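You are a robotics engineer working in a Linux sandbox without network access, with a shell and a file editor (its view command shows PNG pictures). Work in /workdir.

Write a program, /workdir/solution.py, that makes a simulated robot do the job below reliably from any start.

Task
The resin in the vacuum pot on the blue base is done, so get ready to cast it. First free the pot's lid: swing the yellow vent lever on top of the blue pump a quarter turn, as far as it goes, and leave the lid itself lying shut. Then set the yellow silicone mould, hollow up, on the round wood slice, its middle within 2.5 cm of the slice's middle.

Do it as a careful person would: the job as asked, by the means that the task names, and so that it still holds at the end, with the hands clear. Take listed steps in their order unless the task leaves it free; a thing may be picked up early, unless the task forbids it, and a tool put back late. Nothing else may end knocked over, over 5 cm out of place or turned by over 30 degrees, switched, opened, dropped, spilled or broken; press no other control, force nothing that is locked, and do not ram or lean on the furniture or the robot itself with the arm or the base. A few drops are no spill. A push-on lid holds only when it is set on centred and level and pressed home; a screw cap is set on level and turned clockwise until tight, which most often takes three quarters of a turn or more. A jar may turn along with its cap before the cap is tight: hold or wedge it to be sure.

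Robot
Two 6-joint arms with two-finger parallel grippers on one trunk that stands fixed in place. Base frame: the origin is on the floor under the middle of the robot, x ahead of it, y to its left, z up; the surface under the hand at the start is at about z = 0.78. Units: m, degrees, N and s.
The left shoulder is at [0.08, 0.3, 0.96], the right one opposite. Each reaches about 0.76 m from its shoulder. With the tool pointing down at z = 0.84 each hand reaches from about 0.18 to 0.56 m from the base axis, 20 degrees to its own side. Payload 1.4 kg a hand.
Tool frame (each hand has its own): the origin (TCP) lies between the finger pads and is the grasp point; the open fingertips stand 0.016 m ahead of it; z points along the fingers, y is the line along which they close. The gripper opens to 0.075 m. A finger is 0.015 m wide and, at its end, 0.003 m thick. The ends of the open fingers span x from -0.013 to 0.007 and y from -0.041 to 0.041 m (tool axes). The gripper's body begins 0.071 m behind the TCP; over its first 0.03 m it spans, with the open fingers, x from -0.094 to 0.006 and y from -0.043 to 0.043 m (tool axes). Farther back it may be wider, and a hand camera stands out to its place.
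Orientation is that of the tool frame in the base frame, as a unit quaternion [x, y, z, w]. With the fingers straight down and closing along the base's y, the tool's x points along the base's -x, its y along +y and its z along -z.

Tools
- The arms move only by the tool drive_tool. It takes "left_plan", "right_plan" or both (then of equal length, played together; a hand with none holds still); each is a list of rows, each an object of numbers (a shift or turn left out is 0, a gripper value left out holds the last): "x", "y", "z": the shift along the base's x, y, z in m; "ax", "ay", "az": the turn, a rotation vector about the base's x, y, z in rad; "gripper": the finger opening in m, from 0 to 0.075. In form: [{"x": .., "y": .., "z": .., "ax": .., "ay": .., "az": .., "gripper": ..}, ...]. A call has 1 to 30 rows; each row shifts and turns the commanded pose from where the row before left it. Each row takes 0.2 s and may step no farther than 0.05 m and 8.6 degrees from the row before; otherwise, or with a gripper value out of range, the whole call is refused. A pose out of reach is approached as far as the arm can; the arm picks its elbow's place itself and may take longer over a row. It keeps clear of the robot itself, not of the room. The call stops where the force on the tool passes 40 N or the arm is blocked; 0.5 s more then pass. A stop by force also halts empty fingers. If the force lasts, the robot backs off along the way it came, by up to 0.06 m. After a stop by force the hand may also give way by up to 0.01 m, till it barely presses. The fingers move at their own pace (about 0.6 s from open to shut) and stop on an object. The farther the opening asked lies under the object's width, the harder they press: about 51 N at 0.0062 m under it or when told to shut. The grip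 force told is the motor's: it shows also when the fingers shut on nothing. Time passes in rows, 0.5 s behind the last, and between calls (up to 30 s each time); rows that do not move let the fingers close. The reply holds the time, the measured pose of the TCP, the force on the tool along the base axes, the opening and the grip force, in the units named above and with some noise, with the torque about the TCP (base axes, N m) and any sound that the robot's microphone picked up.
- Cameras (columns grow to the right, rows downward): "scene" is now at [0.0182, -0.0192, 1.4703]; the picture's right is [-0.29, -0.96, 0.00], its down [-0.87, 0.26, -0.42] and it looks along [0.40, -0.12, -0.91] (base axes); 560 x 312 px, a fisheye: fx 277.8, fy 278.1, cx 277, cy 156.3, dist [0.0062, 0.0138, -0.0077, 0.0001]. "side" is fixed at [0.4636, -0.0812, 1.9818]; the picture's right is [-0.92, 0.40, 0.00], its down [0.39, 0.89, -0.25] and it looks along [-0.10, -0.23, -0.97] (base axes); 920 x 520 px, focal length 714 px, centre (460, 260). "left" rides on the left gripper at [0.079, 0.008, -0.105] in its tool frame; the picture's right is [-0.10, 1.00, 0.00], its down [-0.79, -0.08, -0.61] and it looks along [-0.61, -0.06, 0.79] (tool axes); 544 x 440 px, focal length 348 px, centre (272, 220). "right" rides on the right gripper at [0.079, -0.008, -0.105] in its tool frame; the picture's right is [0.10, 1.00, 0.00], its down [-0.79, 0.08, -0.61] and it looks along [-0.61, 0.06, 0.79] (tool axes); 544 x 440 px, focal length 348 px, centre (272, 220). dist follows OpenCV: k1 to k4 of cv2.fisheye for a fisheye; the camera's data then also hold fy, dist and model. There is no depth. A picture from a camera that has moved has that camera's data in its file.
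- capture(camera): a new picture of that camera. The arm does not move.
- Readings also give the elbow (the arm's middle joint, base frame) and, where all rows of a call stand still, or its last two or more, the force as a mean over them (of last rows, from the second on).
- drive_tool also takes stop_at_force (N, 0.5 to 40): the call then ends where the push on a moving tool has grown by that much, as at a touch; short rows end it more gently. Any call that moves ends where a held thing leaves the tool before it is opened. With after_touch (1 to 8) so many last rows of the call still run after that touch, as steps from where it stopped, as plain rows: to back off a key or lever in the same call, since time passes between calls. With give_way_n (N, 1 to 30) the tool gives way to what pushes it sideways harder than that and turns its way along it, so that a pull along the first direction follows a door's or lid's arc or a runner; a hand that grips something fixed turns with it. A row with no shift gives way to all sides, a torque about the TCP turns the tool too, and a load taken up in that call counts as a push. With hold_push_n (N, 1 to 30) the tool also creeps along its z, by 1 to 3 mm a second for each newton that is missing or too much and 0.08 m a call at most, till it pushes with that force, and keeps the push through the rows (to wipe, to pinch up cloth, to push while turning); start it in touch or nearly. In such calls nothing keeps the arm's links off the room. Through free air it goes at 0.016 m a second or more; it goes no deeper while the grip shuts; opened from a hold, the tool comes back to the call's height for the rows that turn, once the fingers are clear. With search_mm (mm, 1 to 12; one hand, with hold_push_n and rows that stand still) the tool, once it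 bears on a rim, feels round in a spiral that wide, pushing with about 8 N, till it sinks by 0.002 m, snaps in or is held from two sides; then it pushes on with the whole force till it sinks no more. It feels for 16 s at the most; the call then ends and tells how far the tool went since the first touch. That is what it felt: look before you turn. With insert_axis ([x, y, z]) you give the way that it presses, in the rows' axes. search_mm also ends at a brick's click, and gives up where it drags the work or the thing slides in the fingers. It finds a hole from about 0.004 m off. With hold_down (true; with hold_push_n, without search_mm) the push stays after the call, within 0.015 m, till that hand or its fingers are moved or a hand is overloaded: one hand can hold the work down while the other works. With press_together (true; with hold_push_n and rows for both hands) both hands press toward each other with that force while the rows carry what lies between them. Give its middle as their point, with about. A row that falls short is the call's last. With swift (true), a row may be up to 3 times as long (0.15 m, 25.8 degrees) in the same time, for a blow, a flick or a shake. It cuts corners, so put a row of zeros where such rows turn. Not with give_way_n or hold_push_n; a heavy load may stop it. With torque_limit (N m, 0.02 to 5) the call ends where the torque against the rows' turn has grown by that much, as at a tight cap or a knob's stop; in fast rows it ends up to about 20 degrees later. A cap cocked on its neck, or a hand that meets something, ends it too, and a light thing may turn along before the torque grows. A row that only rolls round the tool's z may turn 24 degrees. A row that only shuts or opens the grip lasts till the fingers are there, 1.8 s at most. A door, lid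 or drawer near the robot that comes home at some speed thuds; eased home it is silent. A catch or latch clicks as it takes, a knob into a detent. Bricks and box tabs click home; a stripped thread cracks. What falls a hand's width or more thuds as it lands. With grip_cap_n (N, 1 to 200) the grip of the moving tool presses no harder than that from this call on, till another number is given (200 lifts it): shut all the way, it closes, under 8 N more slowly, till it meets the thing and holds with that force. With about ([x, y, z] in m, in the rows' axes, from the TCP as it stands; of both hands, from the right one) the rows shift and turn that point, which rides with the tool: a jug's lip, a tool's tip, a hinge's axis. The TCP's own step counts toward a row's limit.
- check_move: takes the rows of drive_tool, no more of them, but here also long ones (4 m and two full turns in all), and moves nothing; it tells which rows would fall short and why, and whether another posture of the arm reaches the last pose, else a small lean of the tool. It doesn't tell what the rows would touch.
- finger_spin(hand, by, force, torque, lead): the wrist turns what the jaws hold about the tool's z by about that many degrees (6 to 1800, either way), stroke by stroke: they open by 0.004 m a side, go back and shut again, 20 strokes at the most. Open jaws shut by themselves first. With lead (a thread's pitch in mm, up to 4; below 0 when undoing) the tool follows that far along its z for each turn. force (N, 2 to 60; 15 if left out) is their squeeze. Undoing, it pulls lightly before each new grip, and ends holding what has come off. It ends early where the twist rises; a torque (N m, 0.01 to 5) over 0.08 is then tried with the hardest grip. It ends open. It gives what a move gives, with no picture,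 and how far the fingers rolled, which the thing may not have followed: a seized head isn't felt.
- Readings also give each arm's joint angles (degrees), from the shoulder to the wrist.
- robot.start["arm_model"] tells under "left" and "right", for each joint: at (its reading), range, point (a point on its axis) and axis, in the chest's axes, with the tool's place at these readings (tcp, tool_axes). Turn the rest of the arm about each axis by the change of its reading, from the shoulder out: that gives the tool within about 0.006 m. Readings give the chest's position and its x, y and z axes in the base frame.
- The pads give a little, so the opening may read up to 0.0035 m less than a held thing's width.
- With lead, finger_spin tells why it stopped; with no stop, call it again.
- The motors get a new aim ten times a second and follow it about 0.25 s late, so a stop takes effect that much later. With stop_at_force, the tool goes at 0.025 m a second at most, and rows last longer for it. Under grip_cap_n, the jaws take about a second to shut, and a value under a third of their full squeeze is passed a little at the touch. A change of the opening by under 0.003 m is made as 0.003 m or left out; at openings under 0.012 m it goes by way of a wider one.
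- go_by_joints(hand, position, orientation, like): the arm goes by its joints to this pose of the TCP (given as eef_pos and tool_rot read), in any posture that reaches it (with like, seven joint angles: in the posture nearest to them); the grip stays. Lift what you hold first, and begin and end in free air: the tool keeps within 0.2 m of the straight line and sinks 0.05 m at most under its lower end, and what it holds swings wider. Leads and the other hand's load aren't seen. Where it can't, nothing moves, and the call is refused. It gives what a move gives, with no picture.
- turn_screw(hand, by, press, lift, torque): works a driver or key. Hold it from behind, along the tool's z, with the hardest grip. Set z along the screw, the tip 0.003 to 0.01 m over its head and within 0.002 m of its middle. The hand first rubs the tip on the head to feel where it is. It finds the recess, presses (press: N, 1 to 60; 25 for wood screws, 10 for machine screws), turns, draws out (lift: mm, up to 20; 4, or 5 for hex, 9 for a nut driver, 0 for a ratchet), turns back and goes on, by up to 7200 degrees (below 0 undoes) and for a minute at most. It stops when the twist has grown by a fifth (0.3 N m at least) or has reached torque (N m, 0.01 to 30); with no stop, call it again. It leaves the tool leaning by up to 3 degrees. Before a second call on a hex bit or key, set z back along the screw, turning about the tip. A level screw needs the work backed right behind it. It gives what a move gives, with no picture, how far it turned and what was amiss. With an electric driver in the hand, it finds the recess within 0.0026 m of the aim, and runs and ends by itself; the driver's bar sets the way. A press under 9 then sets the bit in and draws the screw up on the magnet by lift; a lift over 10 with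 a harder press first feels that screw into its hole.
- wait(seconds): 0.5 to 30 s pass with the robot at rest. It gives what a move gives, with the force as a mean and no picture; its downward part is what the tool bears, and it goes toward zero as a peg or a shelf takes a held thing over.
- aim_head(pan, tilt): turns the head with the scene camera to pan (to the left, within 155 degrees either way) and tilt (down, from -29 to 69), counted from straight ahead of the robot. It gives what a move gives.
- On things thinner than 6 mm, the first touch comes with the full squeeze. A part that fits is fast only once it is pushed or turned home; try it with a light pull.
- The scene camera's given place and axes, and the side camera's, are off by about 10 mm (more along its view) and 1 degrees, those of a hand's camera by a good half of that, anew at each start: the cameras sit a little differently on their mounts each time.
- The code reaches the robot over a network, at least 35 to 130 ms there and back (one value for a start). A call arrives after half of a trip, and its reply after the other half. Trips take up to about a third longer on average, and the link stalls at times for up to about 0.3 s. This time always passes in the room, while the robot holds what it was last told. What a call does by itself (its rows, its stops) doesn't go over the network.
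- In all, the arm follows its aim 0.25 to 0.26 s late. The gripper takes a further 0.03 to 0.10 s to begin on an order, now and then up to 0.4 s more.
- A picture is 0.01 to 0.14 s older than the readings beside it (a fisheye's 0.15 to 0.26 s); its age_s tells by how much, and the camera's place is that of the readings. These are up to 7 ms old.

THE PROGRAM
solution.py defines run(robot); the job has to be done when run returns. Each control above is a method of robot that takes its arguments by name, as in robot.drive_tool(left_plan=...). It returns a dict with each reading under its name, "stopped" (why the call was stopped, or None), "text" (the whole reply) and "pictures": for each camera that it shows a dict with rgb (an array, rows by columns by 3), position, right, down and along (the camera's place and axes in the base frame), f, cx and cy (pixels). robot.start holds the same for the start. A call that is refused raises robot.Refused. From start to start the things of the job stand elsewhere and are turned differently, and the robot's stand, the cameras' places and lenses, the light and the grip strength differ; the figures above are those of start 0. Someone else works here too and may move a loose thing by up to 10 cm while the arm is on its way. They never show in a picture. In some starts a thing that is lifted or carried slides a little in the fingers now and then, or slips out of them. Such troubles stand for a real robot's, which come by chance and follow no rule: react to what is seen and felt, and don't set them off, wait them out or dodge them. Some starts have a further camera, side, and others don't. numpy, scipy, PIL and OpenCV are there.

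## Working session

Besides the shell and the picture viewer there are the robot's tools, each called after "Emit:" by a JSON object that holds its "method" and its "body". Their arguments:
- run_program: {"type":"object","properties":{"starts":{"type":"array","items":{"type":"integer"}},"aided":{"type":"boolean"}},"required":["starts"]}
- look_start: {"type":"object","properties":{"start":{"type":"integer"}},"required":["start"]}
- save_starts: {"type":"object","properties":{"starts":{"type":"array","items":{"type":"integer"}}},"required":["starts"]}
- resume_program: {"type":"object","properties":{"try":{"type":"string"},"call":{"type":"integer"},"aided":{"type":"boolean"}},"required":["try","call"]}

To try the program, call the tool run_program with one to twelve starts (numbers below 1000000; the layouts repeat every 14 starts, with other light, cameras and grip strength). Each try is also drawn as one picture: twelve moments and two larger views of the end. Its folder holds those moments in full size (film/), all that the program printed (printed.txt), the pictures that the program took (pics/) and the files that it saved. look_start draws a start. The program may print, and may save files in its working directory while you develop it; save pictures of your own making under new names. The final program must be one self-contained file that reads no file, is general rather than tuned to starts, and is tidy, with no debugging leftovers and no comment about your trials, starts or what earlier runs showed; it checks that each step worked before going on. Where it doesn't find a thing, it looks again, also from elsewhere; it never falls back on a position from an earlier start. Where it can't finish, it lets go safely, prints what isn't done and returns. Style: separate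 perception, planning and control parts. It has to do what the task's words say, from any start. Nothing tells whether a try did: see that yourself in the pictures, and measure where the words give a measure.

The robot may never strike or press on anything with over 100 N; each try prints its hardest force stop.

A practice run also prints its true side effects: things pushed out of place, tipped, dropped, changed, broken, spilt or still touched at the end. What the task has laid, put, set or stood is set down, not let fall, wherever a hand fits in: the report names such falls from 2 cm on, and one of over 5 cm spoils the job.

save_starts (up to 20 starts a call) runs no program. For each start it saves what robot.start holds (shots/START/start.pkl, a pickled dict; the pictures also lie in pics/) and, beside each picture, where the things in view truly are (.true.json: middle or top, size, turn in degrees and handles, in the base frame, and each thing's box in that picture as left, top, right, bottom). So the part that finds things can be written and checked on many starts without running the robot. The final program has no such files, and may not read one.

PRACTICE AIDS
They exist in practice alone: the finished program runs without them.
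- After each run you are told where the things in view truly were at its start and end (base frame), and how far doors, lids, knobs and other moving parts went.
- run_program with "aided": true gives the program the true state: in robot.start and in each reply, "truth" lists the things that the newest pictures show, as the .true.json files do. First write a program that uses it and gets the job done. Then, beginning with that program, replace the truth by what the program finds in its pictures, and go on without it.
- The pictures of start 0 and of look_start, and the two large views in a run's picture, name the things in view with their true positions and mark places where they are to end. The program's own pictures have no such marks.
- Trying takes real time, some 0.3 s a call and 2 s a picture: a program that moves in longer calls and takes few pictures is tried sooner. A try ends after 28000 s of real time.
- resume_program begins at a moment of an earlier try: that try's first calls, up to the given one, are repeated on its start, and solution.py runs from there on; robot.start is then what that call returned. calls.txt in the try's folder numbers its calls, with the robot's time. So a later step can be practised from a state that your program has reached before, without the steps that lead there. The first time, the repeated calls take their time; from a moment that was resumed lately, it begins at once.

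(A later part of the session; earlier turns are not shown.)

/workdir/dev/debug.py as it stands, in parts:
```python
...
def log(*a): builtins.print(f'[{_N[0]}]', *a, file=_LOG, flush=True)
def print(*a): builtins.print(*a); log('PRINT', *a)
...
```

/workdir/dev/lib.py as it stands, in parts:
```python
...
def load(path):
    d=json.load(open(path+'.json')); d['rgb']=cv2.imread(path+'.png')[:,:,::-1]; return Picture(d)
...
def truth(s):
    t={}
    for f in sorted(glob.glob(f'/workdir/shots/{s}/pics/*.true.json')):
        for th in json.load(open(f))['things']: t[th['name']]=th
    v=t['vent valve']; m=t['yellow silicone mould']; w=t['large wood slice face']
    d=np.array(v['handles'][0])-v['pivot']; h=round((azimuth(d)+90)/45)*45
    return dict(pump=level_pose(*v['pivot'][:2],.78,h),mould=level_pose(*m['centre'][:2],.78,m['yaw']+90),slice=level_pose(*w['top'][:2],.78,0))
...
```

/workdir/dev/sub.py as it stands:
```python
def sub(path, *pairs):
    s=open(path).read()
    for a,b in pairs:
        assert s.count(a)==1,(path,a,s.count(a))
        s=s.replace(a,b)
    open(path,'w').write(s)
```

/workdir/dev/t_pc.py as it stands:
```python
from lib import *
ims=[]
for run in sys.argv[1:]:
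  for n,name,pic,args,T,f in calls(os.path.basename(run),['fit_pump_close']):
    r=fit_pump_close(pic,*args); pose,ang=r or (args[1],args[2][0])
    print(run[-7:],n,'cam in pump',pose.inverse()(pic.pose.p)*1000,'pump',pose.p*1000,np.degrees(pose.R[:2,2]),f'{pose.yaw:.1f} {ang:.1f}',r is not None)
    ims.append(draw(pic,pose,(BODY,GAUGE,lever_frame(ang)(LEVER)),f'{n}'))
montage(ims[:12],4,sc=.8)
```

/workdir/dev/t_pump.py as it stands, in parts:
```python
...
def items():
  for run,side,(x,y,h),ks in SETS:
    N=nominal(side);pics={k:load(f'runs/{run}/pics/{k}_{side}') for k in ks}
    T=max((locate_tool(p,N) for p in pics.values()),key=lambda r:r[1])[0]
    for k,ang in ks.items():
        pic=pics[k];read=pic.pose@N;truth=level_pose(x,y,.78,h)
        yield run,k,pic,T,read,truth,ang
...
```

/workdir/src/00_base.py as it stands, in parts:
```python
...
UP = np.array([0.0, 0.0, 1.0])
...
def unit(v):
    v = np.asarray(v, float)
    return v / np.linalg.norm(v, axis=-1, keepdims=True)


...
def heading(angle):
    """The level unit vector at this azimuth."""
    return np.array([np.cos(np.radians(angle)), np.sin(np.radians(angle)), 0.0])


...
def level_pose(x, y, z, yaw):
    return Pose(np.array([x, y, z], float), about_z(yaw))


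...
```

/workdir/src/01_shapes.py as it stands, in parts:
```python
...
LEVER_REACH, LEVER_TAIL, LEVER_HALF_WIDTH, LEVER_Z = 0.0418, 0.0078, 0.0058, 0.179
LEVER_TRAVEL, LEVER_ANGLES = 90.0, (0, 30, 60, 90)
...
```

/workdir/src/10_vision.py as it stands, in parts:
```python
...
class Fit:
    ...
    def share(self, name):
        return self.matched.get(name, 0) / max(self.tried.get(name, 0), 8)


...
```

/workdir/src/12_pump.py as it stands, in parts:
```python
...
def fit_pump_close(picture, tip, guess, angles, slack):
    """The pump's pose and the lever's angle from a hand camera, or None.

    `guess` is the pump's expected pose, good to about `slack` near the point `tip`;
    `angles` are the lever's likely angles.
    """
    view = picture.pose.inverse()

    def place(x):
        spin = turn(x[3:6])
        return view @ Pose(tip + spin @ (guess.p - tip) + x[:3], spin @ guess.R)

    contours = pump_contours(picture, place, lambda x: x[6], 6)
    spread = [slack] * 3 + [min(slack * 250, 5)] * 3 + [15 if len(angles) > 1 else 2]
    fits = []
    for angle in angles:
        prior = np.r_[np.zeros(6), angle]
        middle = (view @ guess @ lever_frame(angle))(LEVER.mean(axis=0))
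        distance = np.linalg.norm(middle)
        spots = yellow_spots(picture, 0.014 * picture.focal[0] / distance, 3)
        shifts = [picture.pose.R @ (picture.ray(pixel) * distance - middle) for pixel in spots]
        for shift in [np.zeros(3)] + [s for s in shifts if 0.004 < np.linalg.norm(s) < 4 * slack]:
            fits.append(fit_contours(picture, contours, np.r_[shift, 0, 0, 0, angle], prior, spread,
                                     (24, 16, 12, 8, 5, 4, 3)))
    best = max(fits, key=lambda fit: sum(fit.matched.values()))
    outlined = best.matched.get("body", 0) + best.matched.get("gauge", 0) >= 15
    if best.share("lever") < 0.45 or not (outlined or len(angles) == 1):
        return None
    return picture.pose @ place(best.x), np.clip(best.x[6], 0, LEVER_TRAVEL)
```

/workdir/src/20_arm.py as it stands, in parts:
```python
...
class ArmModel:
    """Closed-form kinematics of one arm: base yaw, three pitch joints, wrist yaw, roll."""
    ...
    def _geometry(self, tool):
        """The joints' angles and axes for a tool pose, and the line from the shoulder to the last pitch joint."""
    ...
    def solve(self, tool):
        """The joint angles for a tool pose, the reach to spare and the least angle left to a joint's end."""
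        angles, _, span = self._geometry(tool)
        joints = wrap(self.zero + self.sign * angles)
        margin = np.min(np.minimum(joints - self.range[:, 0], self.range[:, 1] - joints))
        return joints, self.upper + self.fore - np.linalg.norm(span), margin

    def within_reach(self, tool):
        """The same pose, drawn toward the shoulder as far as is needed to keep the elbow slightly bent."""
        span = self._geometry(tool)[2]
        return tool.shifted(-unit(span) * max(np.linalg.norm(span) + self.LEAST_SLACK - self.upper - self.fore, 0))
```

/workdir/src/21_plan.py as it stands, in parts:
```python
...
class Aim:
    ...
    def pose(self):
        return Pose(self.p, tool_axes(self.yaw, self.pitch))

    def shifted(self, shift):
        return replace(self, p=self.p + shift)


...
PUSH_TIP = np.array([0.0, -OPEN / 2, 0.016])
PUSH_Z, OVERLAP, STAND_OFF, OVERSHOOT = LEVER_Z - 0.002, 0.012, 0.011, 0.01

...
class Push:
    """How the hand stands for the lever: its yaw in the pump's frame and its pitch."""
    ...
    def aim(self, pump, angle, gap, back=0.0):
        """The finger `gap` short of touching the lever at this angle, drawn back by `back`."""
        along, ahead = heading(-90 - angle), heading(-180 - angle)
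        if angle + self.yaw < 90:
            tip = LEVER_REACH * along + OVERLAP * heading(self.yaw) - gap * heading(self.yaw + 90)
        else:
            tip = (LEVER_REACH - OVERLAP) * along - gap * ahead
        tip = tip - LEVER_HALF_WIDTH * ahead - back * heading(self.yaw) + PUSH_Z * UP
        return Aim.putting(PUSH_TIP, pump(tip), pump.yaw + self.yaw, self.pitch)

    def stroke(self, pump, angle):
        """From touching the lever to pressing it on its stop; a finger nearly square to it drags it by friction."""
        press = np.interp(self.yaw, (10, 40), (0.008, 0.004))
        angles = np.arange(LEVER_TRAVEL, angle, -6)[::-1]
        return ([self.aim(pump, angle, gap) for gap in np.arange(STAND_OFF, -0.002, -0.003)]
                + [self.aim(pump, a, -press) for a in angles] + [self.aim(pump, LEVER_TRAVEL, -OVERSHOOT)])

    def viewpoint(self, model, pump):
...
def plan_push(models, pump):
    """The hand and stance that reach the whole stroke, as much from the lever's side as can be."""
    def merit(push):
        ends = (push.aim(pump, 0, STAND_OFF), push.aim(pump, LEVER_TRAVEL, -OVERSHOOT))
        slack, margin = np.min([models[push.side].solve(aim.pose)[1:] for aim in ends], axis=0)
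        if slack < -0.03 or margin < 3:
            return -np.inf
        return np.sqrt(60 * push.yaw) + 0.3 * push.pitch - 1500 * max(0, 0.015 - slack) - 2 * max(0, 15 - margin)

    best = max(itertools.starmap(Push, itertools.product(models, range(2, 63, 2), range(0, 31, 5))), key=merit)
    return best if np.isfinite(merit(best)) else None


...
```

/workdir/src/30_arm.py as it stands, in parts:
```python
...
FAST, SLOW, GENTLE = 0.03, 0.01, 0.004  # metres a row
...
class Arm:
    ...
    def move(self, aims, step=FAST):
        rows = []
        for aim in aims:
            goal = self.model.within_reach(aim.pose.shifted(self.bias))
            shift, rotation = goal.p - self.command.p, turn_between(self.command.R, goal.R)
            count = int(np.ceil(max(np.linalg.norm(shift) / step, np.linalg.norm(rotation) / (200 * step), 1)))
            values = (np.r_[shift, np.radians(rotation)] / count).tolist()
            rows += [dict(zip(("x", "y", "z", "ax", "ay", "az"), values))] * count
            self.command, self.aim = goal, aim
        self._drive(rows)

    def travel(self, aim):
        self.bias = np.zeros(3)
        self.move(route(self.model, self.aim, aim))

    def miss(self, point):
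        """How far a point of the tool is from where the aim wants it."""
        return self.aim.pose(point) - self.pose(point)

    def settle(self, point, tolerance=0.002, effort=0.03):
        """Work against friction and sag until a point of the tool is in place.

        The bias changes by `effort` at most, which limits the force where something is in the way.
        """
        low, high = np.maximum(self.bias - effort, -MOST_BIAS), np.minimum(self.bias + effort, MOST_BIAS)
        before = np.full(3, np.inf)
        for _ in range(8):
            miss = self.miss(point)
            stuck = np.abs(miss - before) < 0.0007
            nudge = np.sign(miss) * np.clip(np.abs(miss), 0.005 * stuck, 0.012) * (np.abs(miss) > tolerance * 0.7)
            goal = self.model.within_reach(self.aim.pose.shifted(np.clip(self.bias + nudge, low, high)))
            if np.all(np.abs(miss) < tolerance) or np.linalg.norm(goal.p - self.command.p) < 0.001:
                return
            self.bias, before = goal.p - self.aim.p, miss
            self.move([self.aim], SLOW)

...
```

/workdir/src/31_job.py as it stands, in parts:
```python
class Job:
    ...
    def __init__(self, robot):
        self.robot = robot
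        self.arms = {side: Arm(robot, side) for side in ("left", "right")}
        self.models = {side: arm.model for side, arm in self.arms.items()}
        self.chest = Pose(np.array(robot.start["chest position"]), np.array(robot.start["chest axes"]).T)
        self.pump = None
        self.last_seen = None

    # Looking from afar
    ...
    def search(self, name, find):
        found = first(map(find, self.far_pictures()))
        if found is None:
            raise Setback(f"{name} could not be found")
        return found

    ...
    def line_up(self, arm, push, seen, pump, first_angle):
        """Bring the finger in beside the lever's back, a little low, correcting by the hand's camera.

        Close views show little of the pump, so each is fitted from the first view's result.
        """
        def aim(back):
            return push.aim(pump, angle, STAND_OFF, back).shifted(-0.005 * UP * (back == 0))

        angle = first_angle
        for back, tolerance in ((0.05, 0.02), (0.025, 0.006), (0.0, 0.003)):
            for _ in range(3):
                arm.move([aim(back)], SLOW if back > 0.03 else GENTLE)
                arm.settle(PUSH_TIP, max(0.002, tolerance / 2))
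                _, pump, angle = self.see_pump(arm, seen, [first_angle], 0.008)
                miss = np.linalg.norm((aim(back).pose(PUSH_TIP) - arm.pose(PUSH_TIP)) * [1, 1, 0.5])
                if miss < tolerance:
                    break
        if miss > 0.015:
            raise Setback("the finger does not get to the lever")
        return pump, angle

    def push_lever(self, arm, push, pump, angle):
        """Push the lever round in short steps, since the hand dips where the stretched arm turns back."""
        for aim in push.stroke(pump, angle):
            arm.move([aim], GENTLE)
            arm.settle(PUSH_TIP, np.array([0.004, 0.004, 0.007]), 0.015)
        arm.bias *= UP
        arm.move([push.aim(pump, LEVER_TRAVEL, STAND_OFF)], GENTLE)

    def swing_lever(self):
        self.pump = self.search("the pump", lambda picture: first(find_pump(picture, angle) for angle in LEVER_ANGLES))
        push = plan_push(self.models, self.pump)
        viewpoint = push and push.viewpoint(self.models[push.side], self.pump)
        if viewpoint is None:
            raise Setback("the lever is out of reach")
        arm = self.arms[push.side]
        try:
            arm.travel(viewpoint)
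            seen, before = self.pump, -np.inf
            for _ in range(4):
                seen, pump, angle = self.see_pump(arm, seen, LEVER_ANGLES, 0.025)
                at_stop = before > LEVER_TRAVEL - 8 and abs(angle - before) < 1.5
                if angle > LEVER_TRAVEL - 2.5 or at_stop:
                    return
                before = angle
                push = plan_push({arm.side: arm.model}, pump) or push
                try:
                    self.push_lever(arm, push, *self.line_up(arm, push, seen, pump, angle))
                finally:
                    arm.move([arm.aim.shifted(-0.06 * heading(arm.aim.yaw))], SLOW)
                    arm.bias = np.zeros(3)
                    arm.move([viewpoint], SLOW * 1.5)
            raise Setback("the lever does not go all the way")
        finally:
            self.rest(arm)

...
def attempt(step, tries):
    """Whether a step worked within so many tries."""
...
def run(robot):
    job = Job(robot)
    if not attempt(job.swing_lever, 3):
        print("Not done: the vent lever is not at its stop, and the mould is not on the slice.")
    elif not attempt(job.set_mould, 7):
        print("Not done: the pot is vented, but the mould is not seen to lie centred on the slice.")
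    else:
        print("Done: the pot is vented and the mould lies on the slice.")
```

```bash
cd /workdir/dev && python - <<'E'
from lib import *
for s in (12,3,1,0):
    st=pickle.load(open(f'/workdir/shots/{s}/start.pkl','rb')); models={k:ArmModel(st,k) for k in ('left','right')}
    pump=truth(s)['pump']; print(s,pump.p,pump.yaw, plan_push(models,pump))
    for side in models:
      for pitch in (0,10):
        o=[]
        for yaw in range(0,63,5):
            p=Push(side,yaw,pitch); r=[models[side].solve(a.pose)[1:] for a in (p.aim(pump,0,STAND_OFF),p.aim(pump,90,-OVERSHOOT))]
            o.append(f'{yaw}:{r[0][0]*1000:.0f}/{min(r[0][1],r[1][1]):.0f}')
        print('  ',side,pitch,*o)
m=models['right']; print(m.range,m.zero,m.sign,m.base,m.offset,m.upper,m.fore,m.link,m.wrist)
E
```

```text
12 [0.75  0.072 0.78 ] 0.0 Push(side='right', yaw=40, pitch=0)
   left 0 0:29/44 5:25/44 10:18/42 15:10/35 20:1/19 25:-9/12 30:-21/12 35:-33/12 40:-47/12 45:-60/9 50:-75/4 55:-89/-1 60:-252/-82
   left 10 0:13/38 5:8/32 10:2/22 15:-5/12 20:-15/12 25:-25/12 30:-37/12 35:-52/12 40:-68/12 45:-90/12 50:-121/10 55:-167/8 60:-215/-19
   right 0 0:-26/12 5:-17/12 10:-8/12 15:-1/12 20:4/26 25:8/32 30:10/35 35:11/35 40:10/34 45:7/31 50:3/23 55:-3/12 60:-11/12
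   right 10 0:-42/12 5:-33/12 10:-25/12 15:-18/12 20:-13/12 25:-9/12 30:-7/12 35:-6/12 40:-7/12 45:-9/12 50:-14/12 55:-19/12 60:-26/12
3 [0.75  0.022 0.78 ] 0.0 Push(side='right', yaw=52, pitch=0)
   left 0 0:7/31 5:1/19 10:-6/12 15:-15/12 20:-25/12 25:-36/12 30:-48/12 35:-61/12 40:-75/11 45:-89/6 50:-104/1 55:-266/-82 60:-281/-81
   left 10 0:-9/12 5:-15/12 10:-22/12 15:-30/12 20:-41/12 25:-52/12 30:-66/12 35:-81/12 40:-101/12 45:-128/11 50:-168/9 55:-218/-10 60:-258/-33
   right 0 0:0/16 5:9/33 10:17/41 15:23/46 20:27/49 25:30/51 30:31/52 35:30/51 40:28/50 45:24/47 50:19/43 55:12/36 60:3/25
   right 10 0:-16/12 5:-7/12 10:0/13 15:6/29 20:10/34 25:13/37 30:14/38 35:14/38 40:11/36 45:8/32 50:3/23 55:-4/12 60:-12/12
1 [0.528 0.7   0.78 ] 90.0 Push(side='left', yaw=10, pitch=10)
   left 0 0:71/22 5:58/16 10:45/10 15:31/4 20:16/-1 25:-146/-82 30:-161/-82 35:-176/-82 40:-191/-82 45:-206/-82 50:-220/-82 55:-235/-82 60:-248/-82
   left 10 0:52/25 5:37/19 10:19/14 15:-7/10 20:-44/8 25:-94/-22 30:-136/-41 35:-164/-52 40:-184/-59 45:-201/-63 50:-216/-66 55:-230/-68 60:-244/-70
   right 0 0:-356/12 5:-362/12 10:-369/12 15:-378/12 20:-388/12 25:-399/12 30:-411/12 35:-424/12 40:-437/12 45:-451/8 50:-466/3 55:-628/-80 60:-643/-80
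   right 10 0:-370/12 5:-375/12 10:-383/12 15:-391/12 20:-401/12 25:-412/12 30:-425/12 35:-440/12 40:-458/12 45:-481/12 50:-516/9 55:-564/4 60:-609/-22
0 [ 0.581 -0.55   0.78 ] -45.0 Push(side='right', yaw=62, pitch=30)
   left 0 0:-233/12 5:-236/12 10:-240/12 15:-246/12 20:-254/12 25:-262/12 30:-272/12 35:-283/12 40:-295/12 45:-307/12 50:-321/12 55:-335/8 60:-349/3
   left 10 0:-248/12 5:-250/12 10:-255/12 15:-260/12 20:-267/12 25:-276/12 30:-286/12 35:-297/12 40:-309/12 45:-324/12 50:-342/12 55:-365/12 60:-399/9
   right 0 0:188/28 5:196/26 10:202/25 15:206/24 20:208/24 25:209/23 30:208/23 35:205/23 40:200/23 45:193/24 50:185/24 55:176/25 60:165/26
   right 10 0:169/50 5:176/48 10:182/47 15:186/45 20:188/45 25:189/44 30:188/44 35:185/44 40:180/45 45:174/46 50:166/45 55:157/39 60:146/32
[[-148.  173.]
 [ -88.  118.]
 [   2.  175.]
 [ -88.   88.]
 [   2.  178.]
 [-118.  118.]] [  0.009  90.     13.738 -13.742  89.999   0.005] [ 1.  1.  1.  1. -1.  1.] [ 0.06 -0.3   0.96] 0.019952944644838773 0.264027271318703 0.25231799380939923 0.0739055324877213 [-0.044 -0.    -0.166]
```

```bash
cd /workdir/dev && python t_pc.py 015_start26 | cut -c1-170; grep "find_pump" ../runs/015_start{12,26,17,18,22}/log.txt
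```

```text
start26 6 cam in pump [-264.728 -198.665  267.471] pump [749.342  66.316 768.354] [1.688 0.335] -0.9 0.0 True
start26 9 cam in pump [-134.953 -146.155   97.557] pump [754.819  73.175 770.324] [ 2.146 -0.428] -1.0 0.9 True
start26 13 cam in pump [-107.99  -131.445   90.881] pump [753.636  76.29  771.26 ] [ 2.123 -0.34 ] -0.8 0.9 True
start26 17 cam in pump [-108.135 -125.268   91.185] pump [753.563  77.077 771.525] [ 2.113 -0.413] -0.8 1.0 True
start26 22 cam in pump [ -98.347 -110.921   86.693] pump [756.848  76.773 773.354] [ 2.003 -0.285] -0.8 0.6 True
start26 33 cam in pump [ -98.903 -111.512   91.263] pump [757.474  77.117 773.448] [ 2.02  -0.399] -0.8 0.6 True
start26 44 cam in pump [ -98.031 -111.244   80.738] pump [757.814  75.63  773.141] [ 2.039 -0.338] -0.9 0.7 True
start26 91 cam in pump [-260.012 -195.597  264.921] pump [750.012  65.483 768.898] [1.716 0.456] -1.0 43.7 True
start26 94 cam in pump [-162.951 -138.177   98.092] pump [753.179  72.372 768.692] [ 2.439 -0.5  ] -1.5 45.3 True
start26 98 cam in pump [-140.909 -120.677   90.207] pump [753.061  77.061 770.421] [ 2.267 -0.594] -0.9 45.1 True
start26 101 cam in pump [-121.332 -100.633   85.308] pump [752.993  77.284 771.172] [ 2.241 -0.423] -0.7 45.1 True
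start26 128 cam in pump [-261.43  -191.439  262.546] pump [749.538  64.24  769.056] [1.787 0.694] -0.9 89.6 True
../runs/015_start12/log.txt:[3] find_pump [772.2  55.8 780. ] yaw 0.0 up [0. 0.]
../runs/015_start26/log.txt:[3] find_pump [756.3  58.2 780. ] yaw -0.2 up [0. 0.]
../runs/015_start17/log.txt:[3] find_pump [764.8  24.1 780. ] yaw 0.2 up [0. 0.]
../runs/015_start18/log.txt:[3] find_pump [784.   11.5 780. ] yaw -0.7 up [0. 0.]
../runs/015_start22/log.txt:[3] find_pump [752.1  15.7 780. ] yaw 0.2 up [0. 0.]
```

View /workdir/dev/m0.png

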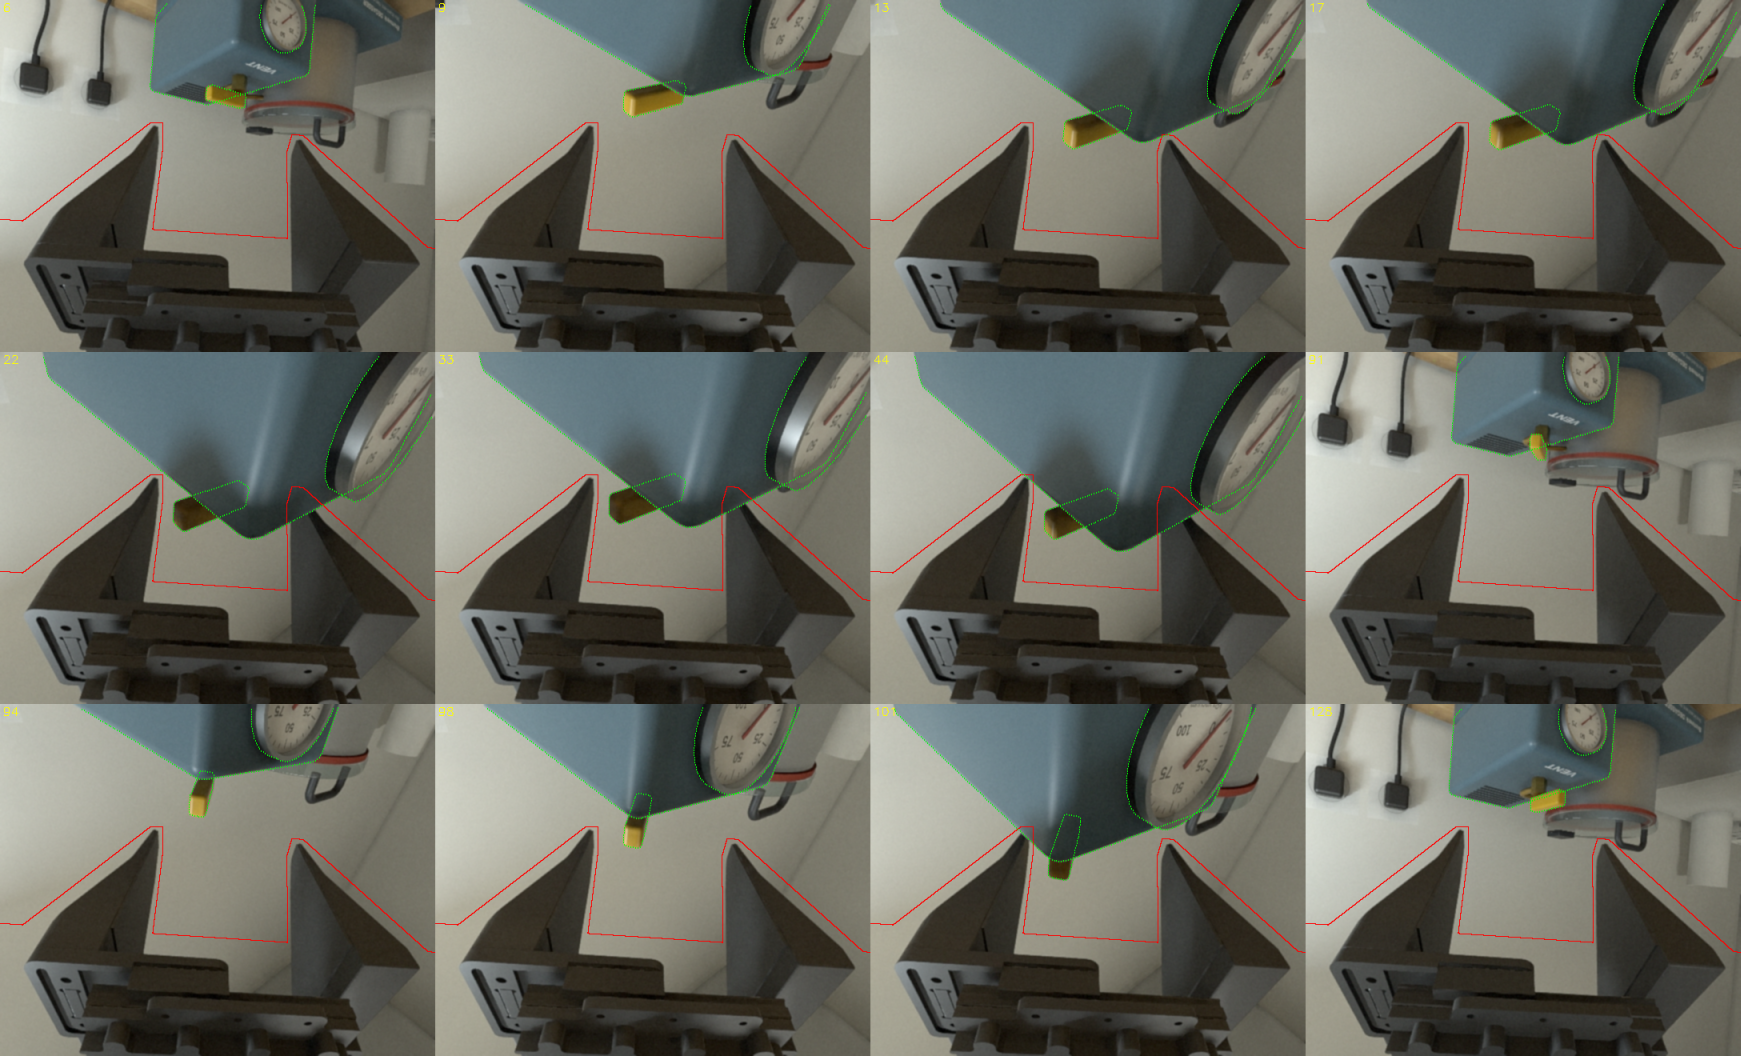

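```bash
cd /workdir/dev && python - <<'E'
from lib import *
for run in sorted(glob.glob('/workdir/runs/01[2-5]_*')):
    s=int(run.split('start')[-1]); P=truth(s%14)['pump']
    L=open(run+'/log.txt').read().split('\n')
    side='left' if any("Push(side='left'" in l for l in L) else 'right'
    base=np.array([.06,.3 if side=='left' else -.3,.96]); d=unit(P([0,-.04,.179])-base)
    last=None
    for l in L:
        m=re.search(r'fit_pump_close \[(.*?)\] yaw (\S+) up \[(.*?)\] ; (\S+)',l)
        if m:
            if float(m[4])>20: break
            p=np.array(m[1].split(),float)/1000; up=np.radians(np.array(m[3].split(),float))
            last=level_pose(*p,float(m[2]))([0,-.04,.179])+np.r_[up*.179,0]-P([0,-.04,.179]),np.degrees(up)@d[:2]
    print(os.path.basename(run),s%14,side,f'radial {last[0]@d*1000:.1f}',(last[0]*1000).round(1),f'tilt {last[1]:.1f}')
E
```

```text
012_start0 0 right radial 1.9 [2.2 0.1 2.8] tilt -3.0
012_start1 1 left radial 1.5 [ 7.7 -7.4 -1. ] tilt 0.9
012_start10 10 right radial 5.9 [5.1 3.  0.9] tilt -1.0
012_start3 3 right radial 0.4 [-2.6  7.4 14.9] tilt -4.3
013_start11 11 right radial 18.1 [28.7  9.8  2.5] tilt 5.0
013_start12 12 right radial 13.1 [13.2  2.7 -5.9] tilt 1.1
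013_start13 13 right radial -1.9 [-2.8 -1.7  6.2] tilt -0.3
013_start15 1 left radial 0.3 [ 5.6 -6.6 -0.2] tilt 0.9
013_start2 2 right radial -2.5 [ 2.4  8.  -7.1] tilt 6.0
013_start3 3 right radial 1.0 [-1.9  7.5 16. ] tilt -4.1
013_start4 4 right radial 15.9 [14.2  7.1 -9.7] tilt 2.5
013_start5 5 right radial -4.0 [-4.8  1.2 10. ] tilt -0.9
013_start6 6 right radial 7.8 [5.2 7.9 1.4] tilt 1.0
013_start7 7 right radial 2.3 [ 3.5  1.6 -2.5] tilt 5.1
013_start8 8 right radial -1.2 [-2.6  3.3 12.8] tilt -2.4
013_start9 9 right radial 6.2 [ 8.7  3.2 -3.6] tilt 3.1
014_start15 1 left radial 0.0 [ 5.3 -6.7 -0.3] tilt 0.9
014_start4 4 right radial 17.2 [15.6  7.3 -9.2] tilt 2.4
015_start12 12 right radial 12.4 [12.4  2.9 -6.6] tilt 1.2
015_start16 2 right radial 2.2 [ 5.4  4.1 -7.9] tilt 5.6
015_start17 3 right radial 1.8 [-1.3  8.1 14.1] tilt -4.5
015_start18 4 right radial 17.5 [ 16.1   6.8 -10.1] tilt 2.4
015_start22 8 right radial -3.7 [-4.5  1.3  9.4] tilt -2.3
015_start25 11 right radial 3.0 [ 5.3  2.4 -0.1] tilt -1.3
015_start26 12 right radial 13.3 [13.4  2.7 -6.9] tilt 1.7
015_start29 1 left radial -0.8 [ 5.1 -7.8 -0.5] tilt 1.1
```

```bash
cd /workdir && grep " J \|tip in pump\|plan_push" runs/015_start29/log.txt | cut -c1-160 | sed 's/     J left//' | sed -n 12,62p
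```

```text
[18] q [-24.4  62.8  43.4  18.5 162.7  34. ] e [ 0.1 -0.7  0.7 -0.1  0.4  0.5] slack 16 miss [-1.2  1.4  1.4] bias [ 2.4  0.  -5.2] lev 0.0
[19] q [-24.4  62.5  44.9  17.8 162.7  34. ] e [ 0.2  0.3 -0.3  0.6  0.5  0.6] slack 19 miss [-2.2  1.5  6.3] bias [ 2.4  0.  -5.2] lev 0.0
[20] q [-24.5  62.   47.5  16.5 162.6  33.8] e [ 0.1  1.  -0.1  0.6  0.4  0.6] slack 22 miss [-1.2  1.8 15.8] bias [ 2.4  0.  -5.2] lev 0.0
[21] q [-24.5  61.6  46.3  18.  162.6  33.7] e [ 0.1  0.9  0.9 -0.4  0.4  0.5] slack 20 miss [-1.2  1.4  6.3] bias [2.4 0.  6.8] lev 0.0
[22] q [-24.6  60.2  47.9  17.3 162.5  33.5] e [0.1 0.7 0.2 0.2 0.4 0.4] slack 23 miss [-1.5  0.9  0.1] bias [2.4 0.  6.8] lev 0.0
[23] q [-24.7  59.4  49.6  16.5 162.4  33.4] e [ 0.1  1.  -0.3  0.6  0.4  0.5] slack 26 miss [-1.8  0.9  2.4] bias [2.4 0.  6.8] lev -0.0
[24] q [-24.5  56.8  54.7  13.1 160.8  33.5] e [ 0.1  1.1 -0.2 -1.  -1.4  0.1] slack 33 miss [-9.1  0.7  3. ] bias [2.4 0.  6.8] lev 6.6
[25] q [-24.5  54.1  59.8   9.6 159.   33.4] e [ 0.5  1.1 -0.3 -1.3 -2.9  0.8] slack 42 miss [-8.3  5.4  3.4] bias [-6.7  0.   6.8] lev 13.5
[26] q [-24.6  53.3  61.5   7.7 158.3  32.3] e [ 1.2  1.4 -0.9 -0.7 -2.9  1. ] slack 46 miss [-8.   5.4  3.8] bias [-12.6   5.4   6.8] lev 14.4
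[27] q [-24.7  53.4  61.5   7.3 158.1  31.4] e [ 1.6  0.9 -0.  -0.5 -2.7  1. ] slack 44 miss [-8.   4.5  4.2] bias [-12.6  10.9   6.8] lev 13.8
[28] q [-25.   53.5  61.3   7.2 157.4  30.7] e [ 1.7  0.5  0.5 -0.3 -3.1  0.9] slack 43 miss [-8.2  2.3  4.5] bias [-12.6  15.    6.8] lev 10.9
[29] q [-25.   53.4  61.3   7.2 157.3  30.8] e [ 1.2  0.9 -0.2 -0.7 -3.5  0.3] slack 44 miss [-8.3 -2.   3.9] bias [-12.6  15.    6.8] lev 10.8
[30] q [-25.1  51.6  65.2   3.7 156.   30.7] e [ 1.5  1.2 -0.4 -1.6 -4.5  0.9] slack 52 miss [-7.7  0.5  4.2] bias [-20.9  15.    6.8] lev 14.6
[31] q [-25.1  50.1  67.9   1.9 154.7  30.5] e [ 1.9  1.4 -0.8 -1.5 -5.5  1.2] slack 58 miss [-7.3  3.7  4.5] bias [-27.6  15.    6.8] lev 19.4
[32] q [-25.1  50.2  68.    1.8 154.7  30. ] e [ 2.2  1.1 -0.1 -1.3 -5.2  1.2] slack 57 miss [-7.1  3.3  5. ] bias [-27.6  18.7   6.8] lev 19.4
[33] q [-25.3  50.2  67.6   2.1 154.1  29.1] e [ 2.5  0.8  0.9 -1.5 -5.4  1. ] slack 54 miss [-7.1  2.3  5. ] bias [-27.6  23.7  11.8] lev 18.2
[34] q [-25.4  50.2  67.1   3.1 153.9  29.1] e [ 2.4  1.1  1.1 -1.5 -5.6  1. ] slack 53 miss [-6.8  2.4  4.6] bias [-27.6  23.7  16.8] lev 18.2
[35] q [-25.4  50.1  67.1   3.2 153.9  29.2] e [ 2.   1.6  0.1 -1.6 -5.9  0.5] slack 55 miss [-7.2 -1.8  4.6] bias [-27.6  23.7  16.8] lev 18.2
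[36] q [-25.4  49.8  67.6   2.9 153.6  29.2] e [ 2.1  1.9 -0.4 -1.2 -6.1  0.7] slack 57 miss [-7.1 -1.2  4.3] bias [-30.   23.7  16.8] lev 19.0
[37] q [-25.1  49.1  68.7   3.  153.7  29.6] e [ 2.   1.8 -0.4 -1.3 -6.4  0.5] slack 59 miss [-6.9 -1.3  4.6] bias [-30.   23.7  16.8] lev 24.7
[38] q [-24.8  48.4  69.8   3.1 153.7  30.1] e [ 2.   1.9 -0.5 -1.2 -6.7  0.5] slack 62 miss [-7.1 -1.9  4.4] bias [-30.   23.7  16.8] lev 29.8
[39] q [-24.5  47.3  71.5   3.1 153.7  30.4] e [ 2.   1.6 -0.1 -1.2 -6.9  0.3] slack 64 miss [-6.4 -1.3  4.7] bias [-30.   23.7  16.8] lev 37.3
[40] q [-24.3  46.4  72.6   3.2 154.7  30.8] e [ 1.9  1.5 -0.4 -0.9 -6.2  0.3] slack 67 miss [-3.4 -3.   2.3] bias [-30.   23.7  16.8] lev 49.6
[41] q [-25.4  44.8  74.2   3.2 159.3  31. ] e [ 0.6  0.8 -0.3 -0.7 -1.8  0.1] slack 71 miss [ 18.4 -18.2  -9.9] bias [-30.   23.7  16.8] lev 84.1
[42] q [-24.6  45.3  72.6   6.2 160.6  34.1] e [-0.4 -1.   0.8 -1.  -1.9 -0. ] slack 65 miss [ 16.  -13.5 -11.9] bias [-18.   11.7   6.9] lev 85.2
[43] q [-24.2  46.   72.    6.7 162.1  34.9] e [-0.5 -1.1  0.6 -1.  -0.8 -0.1] slack 64 miss [ 15.2 -11.4 -10.9] bias [-15.    8.7   1.8] lev 85.2
[44] q [-23.8  45.9  72.3   7.  162.5  35.3] e [-0.3 -0.3 -0.7 -0.4 -0.6 -0.1] slack 67 miss [ 12.3 -11.7  -9.9] bias [-15.    8.7   1.8] lev 85.3
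[45] q [-22.1  48.1  70.4  11.6 163.8  39. ] e [-0.3 -0.9  0.9 -0.2 -0.6 -0.2] slack 60 miss [5.3 2.3 6. ] bias [-3.  -3.  -8.1] lev 85.5
[46] q [-21.9  48.6  67.9  13.8 164.   39.5] e [-0.2 -0.8  0.6 -0.1 -0.5  0. ] slack 55 miss [ 1.5  2.4 -1.1] bias [ 0.  -3.  -2.1] lev 85.5
[47] q [-21.8  48.4  68.7  13.7 164.   39.8] e [-0.3  0.1 -0.3  0.1 -0.6 -0.1] slack 59 miss [-0.1  0.9  2.3] bias [ 0.  -3.  -2.1] lev 85.5
[48] q [-21.7  48.2  70.4  13.7 164.2  40.1] e [-0.3  0.9 -0.4  0.6 -0.5 -0.1] slack 63 miss [ 0.4  1.6 10.2] bias [ 0.  -3.  -2.1] lev 85.5
[49] q [-21.6  47.6  70.1  14.7 164.2  40.1] e [-0.2  0.9  0.6 -0.3 -0.5 -0.1] slack 60 miss [1.2 2.2 5.1] bias [ 0.  -3.   8.2] lev 85.5
[50] q [-21.6  46.3  71.1  14.6 164.2  40.2] e [-0.3  0.7 -0.3  0.2 -0.6 -0.2] slack 64 miss [ 0.4  0.8 -2.1] bias [ 0.  -3.   8.2] lev 85.5
[51] q [-21.6  45.5  72.7  13.5 164.2  40.4] e [-0.3  1.  -0.6 -0.2 -0.6 -0.1] slack 68 miss [-1.6  0.2 -1.9] bias [ 0.  -3.   8.2] lev 90.0
[52] q [-21.6  44.7  74.3  11.9 163.7  40.4] e [-0.3  1.1 -0.7 -0.9 -1.1  0. ] slack 72 miss [-5.3  0.4 -2.1] bias [ 0.  -3.   8.2] lev 90.0
[53] q [-21.8  43.4  76.6   9.8 162.7  40.3] e [-0.2  1.1 -0.6 -1.5 -1.9  0.5] slack 77 miss [-3.5  0.8 -2.5] bias [-5.3 -3.   8.2] lev 90.0
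[54] q [-21.8  42.9  77.7   8.8 162.3  40.3] e [-0.1  1.3 -0.8 -1.6 -2.2  0.8] slack 80 miss [-6.7  1.8 -2. ] bias [-5.3 -3.   8.2] lev 90.0
[55] q [-21.9  41.4  80.3   6.2 161.   39.9] e [ 0.1  1.3 -1.  -2.3 -3.3  1.1] slack 87 miss [-6.   3.8 -2.5] bias [-12.   -3.    8.2] lev 90.0
[56] q [-22.1  40.3  82.6   3.2 159.8  38.2] e [ 0.6  1.2 -0.8 -2.7 -4.   1. ] slack 93 miss [-5.4  4.5 -2.9] bias [-18.    0.8   8.2] lev 90.0
[57] q [-22.1  40.1  83.1   2.1 159.5  37. ] e [ 1.2  1.2 -1.  -2.1 -3.8  1.1] slack 94 miss [-5.1  4.  -2.5] bias [-20.3   5.3   8.2] lev 90.0
[58] q [-22.3  40.   83.3   1.6 159.1  35.6] e [ 1.5  0.8 -0.5 -1.5 -3.7  0.8] slack 93 miss [-4.7  3.7 -2.4] bias [-20.3  10.3   8.2] lev 90.0
[59] q [-22.3  39.9  83.4   1.4 159.   35.2] e [ 1.7  0.6 -0.3 -1.3 -3.7  0.7] slack 93 miss [-4.7  3.1 -2.5] bias [-20.3  12.    8.2] lev 90.0
[60] q [-22.4  39.8  83.7   0.9 158.9  35.2] e [ 1.7  0.9 -0.7 -1.3 -3.7  0.9] slack 95 miss [-6.6  3.1 -2.6] bias [-20.3  12.    8.2] lev 90.0
[61] q [-22.7  38.8  85.8  -1.8 157.3  34.2] e [ 2.   1.  -0.8 -1.8 -4.8  1.2] slack 101 miss [-6.4  2.6 -2.2] bias [-26.9  15.1   8.2] lev 90.0
[62] q [-22.9  38.4  86.7  -2.8 156.5  34.1] e [ 2.   1.2 -1.  -2.  -5.4  1.3] slack 104 miss [-6.4  2.8 -1.7] bias [-30.   15.1   8.2] lev 90.0
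[63] q [-21.5  46.4  69.   15.9 164.3  40.5] e [-0.4 -1.3  1.5 -0.9 -0.7 -0.6] slack 56 miss [  3.5  -1.2 -12.4] bias [-0.   0.   8.2] lev 90.0
[64] q [-14.6  50.7  56.9  47.8 168.4  65.3] e [-0.2 -0.9  0.4  0.5 -0.6  0.3] slack 36 miss [  2.   -0.3 -11.7] bias [-0.   0.   8.2] lev 90.0
[65] q [-23.6  41.9  43.9  67.7 134.5  54.3] e [ 0.  -0.8  2.  -1.2  0.4 -0.1] slack 15 miss [ 1.4 -0.   1.9] bias [0. 0. 0.] lev 90.0
[67]   tip in pump [-95.5   0.2 239. ] angle 89.6
[68] q [-68.8 -11.4 109.1  57.8  89.9  -0.2] e [-0.2  0.1  0.2  0.3 -0.1 -0.2] slack 168 miss [1.7 1.7 1.5] bias [0. 0. 0.] lev 90.0
[72] q [ 25.   25.1  94.3  56.   88.4 -21.1] e [-0.1 -1.1  1.2 -0.1  0.2  0.3] slack 119 miss [ 3.7 -2.9 -1.9] bias [0. 0. 0.] lev 90.0
```

```bash
cd /workdir && PYTHONPATH=dev python - <<'E'
from sub import sub
sub('src/12_pump.py',
('''    outlined = best.matched.get("body", 0) + best.matched.get("gauge", 0) >= 15
    if best.share("lever") < 0.45 or not (outlined or len(angles) == 1):
        return None
''','''    lever, body = best.share("lever") > 0.45, best.matched.get("body", 0) + best.matched.get("gauge", 0)
    if not (lever and body >= 15 if len(angles) > 1 else lever or body >= 60):
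        return None
'''))
sub('src/20_arm.py',
('''    def within_reach(self, tool):
        """The same pose, drawn toward the shoulder as far as is needed to keep the elbow slightly bent."""
        span = self._geometry(tool)[2]
        return tool.shifted(''','''    def within_reach(self, aim):
        """The same aim, drawn toward the shoulder as far as is needed to keep the elbow slightly bent."""
        span = self._geometry(aim.pose)[2]
        return aim.shifted('''))
sub('src/21_plan.py',
("PUSH_Z, OVERLAP, STAND_OFF, OVERSHOOT = LEVER_Z - 0.002, 0.012, 0.011, 0.01","OVERLAP, STAND_OFF, OVERSHOOT = 0.012, 0.011, 0.01"),
('''        tip = tip - LEVER_HALF_WIDTH * ahead - back * heading(self.yaw) + PUSH_Z * UP
''','''        height = LEVER_Z + 0.001 - OVERLAP * np.sin(np.radians(self.pitch))
        tip = tip - LEVER_HALF_WIDTH * ahead - back * heading(self.yaw) + height * UP
'''),
('''    def stroke(self, pump, angle):
        """From touching the lever to pressing it on its stop; a finger nearly square to it drags it by friction."""
''','''    def stroke(self, angle):
        """The angles and gaps from beside the lever to its stop; a finger square to the lever drags it by friction."""
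'''),
('''        angles = np.arange(LEVER_TRAVEL, angle, -6)[::-1]
        return ([self.aim(pump, angle, gap) for gap in np.arange(STAND_OFF, -0.002, -0.003)]
                + [self.aim(pump, a, -press) for a in angles] + [self.aim(pump, LEVER_TRAVEL, -OVERSHOOT)])
''','''        return ([(angle, gap) for gap in np.arange(STAND_OFF, -0.002, -0.003)]
                + [(a, -press) for a in np.arange(LEVER_TRAVEL, angle, -6)[::-1]] + [(LEVER_TRAVEL, -OVERSHOOT)])
'''),
("range(2, 63, 2), range(0, 31, 5))","range(2, 63, 2), range(-5, 31, 5))"))
sub('src/30_arm.py',
('''        for aim in aims:
            goal = self.model.within_reach(aim.pose.shifted(self.bias))
''','''        for aim in map(self.model.within_reach, aims):
            goal = self.model.within_reach(aim.shifted(self.bias)).pose
'''),
("goal = self.model.within_reach(self.aim.pose.shifted(np.clip","goal = self.model.within_reach(self.aim.shifted(np.clip"))
sub('src/31_job.py',
("        self.pump = None\n","        self.pump = None\n        self.last_pusher = None\n"),
("shifted(-0.005 * UP * (back == 0))","shifted(-0.006 * UP * (back == 0))"),
('''                miss = np.linalg.norm((aim(back).pose(PUSH_TIP) - arm.pose(PUSH_TIP)) * [1, 1, 0.5])
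                if miss < tolerance:
                    break
        if miss > 0.015:
''','''                miss = arm.model.within_reach(aim(back)).pose(PUSH_TIP) - arm.pose(PUSH_TIP)
                if np.linalg.norm(miss * [1, 1, 0.5]) < tolerance:
                    break
        if np.linalg.norm((aim(0).pose(PUSH_TIP) - arm.pose(PUSH_TIP)) * [1, 1, 0.5]) > OVERLAP:
'''),
('''        for aim in push.stroke(pump, angle):
            arm.move([aim], GENTLE)
            arm.settle(PUSH_TIP, np.array([0.004, 0.004, 0.007]), 0.015)
        arm.bias *= UP
        arm.move([push.aim(pump, LEVER_TRAVEL, STAND_OFF)], GENTLE)
''','''        for reached, gap in push.stroke(angle):
            arm.move([push.aim(pump, reached, gap)], GENTLE)
            arm.settle(PUSH_TIP, np.array([0.004, 0.004, 0.005]), 0.015)
            caught_under = gap < 0 and arm.miss(PUSH_TIP)[2] > 0.014
            if caught_under:
                break
        arm.bias *= UP
        arm.move([push.aim(pump, reached, STAND_OFF)], GENTLE)
'''),
('''        push = plan_push(self.models, self.pump)
''','''        fresh = {side: model for side, model in self.models.items() if side != self.last_pusher}
        push = plan_push(fresh, self.pump) or plan_push(self.models, self.pump)
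'''),
('''        arm = self.arms[push.side]
        try:
            arm.travel(viewpoint)
''','''        arm, self.last_pusher = self.arms[push.side], push.side
        try:
            arm.travel(viewpoint)
'''),
("attempt(job.swing_lever, 3)","attempt(job.swing_lever, 4)"))
E
./build.sh dev; cd dev; python - <<'E'
from lib import *
for s in (12,3,1,0):
    st=pickle.load(open(f'/workdir/shots/{s}/start.pkl','rb')); models={k:ArmModel(st,k) for k in ('left','right')}
    pump=truth(s)['pump']
    for dx in (0,.015,.03): print(s,dx,[plan_push({k:m},pump.shifted(dx*heading(pump.yaw))) for k,m in models.items()])
E
```

```text
1252 solution.py
12 0 [Push(side='left', yaw=14, pitch=-5), Push(side='right', yaw=40, pitch=-5)]
12 0.015 [Push(side='left', yaw=6, pitch=-5), Push(side='right', yaw=38, pitch=-5)]
12 0.03 [Push(side='left', yaw=4, pitch=-5), Push(side='right', yaw=40, pitch=-5)]
3 0 [Push(side='left', yaw=4, pitch=-5), Push(side='right', yaw=52, pitch=0)]
3 0.015 [Push(side='left', yaw=4, pitch=-5), Push(side='right', yaw=44, pitch=-5)]
3 0.03 [Push(side='left', yaw=4, pitch=-5), Push(side='right', yaw=36, pitch=-5)]
1 0 [Push(side='left', yaw=10, pitch=10), None]
1 0.015 [Push(side='left', yaw=10, pitch=10), None]
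1 0.03 [Push(side='left', yaw=8, pitch=10), None]
0 0 [None, Push(side='right', yaw=62, pitch=30)]
0 0.015 [None, Push(side='right', yaw=62, pitch=30)]
0 0.03 [None, Push(side='right', yaw=62, pitch=30)]
```

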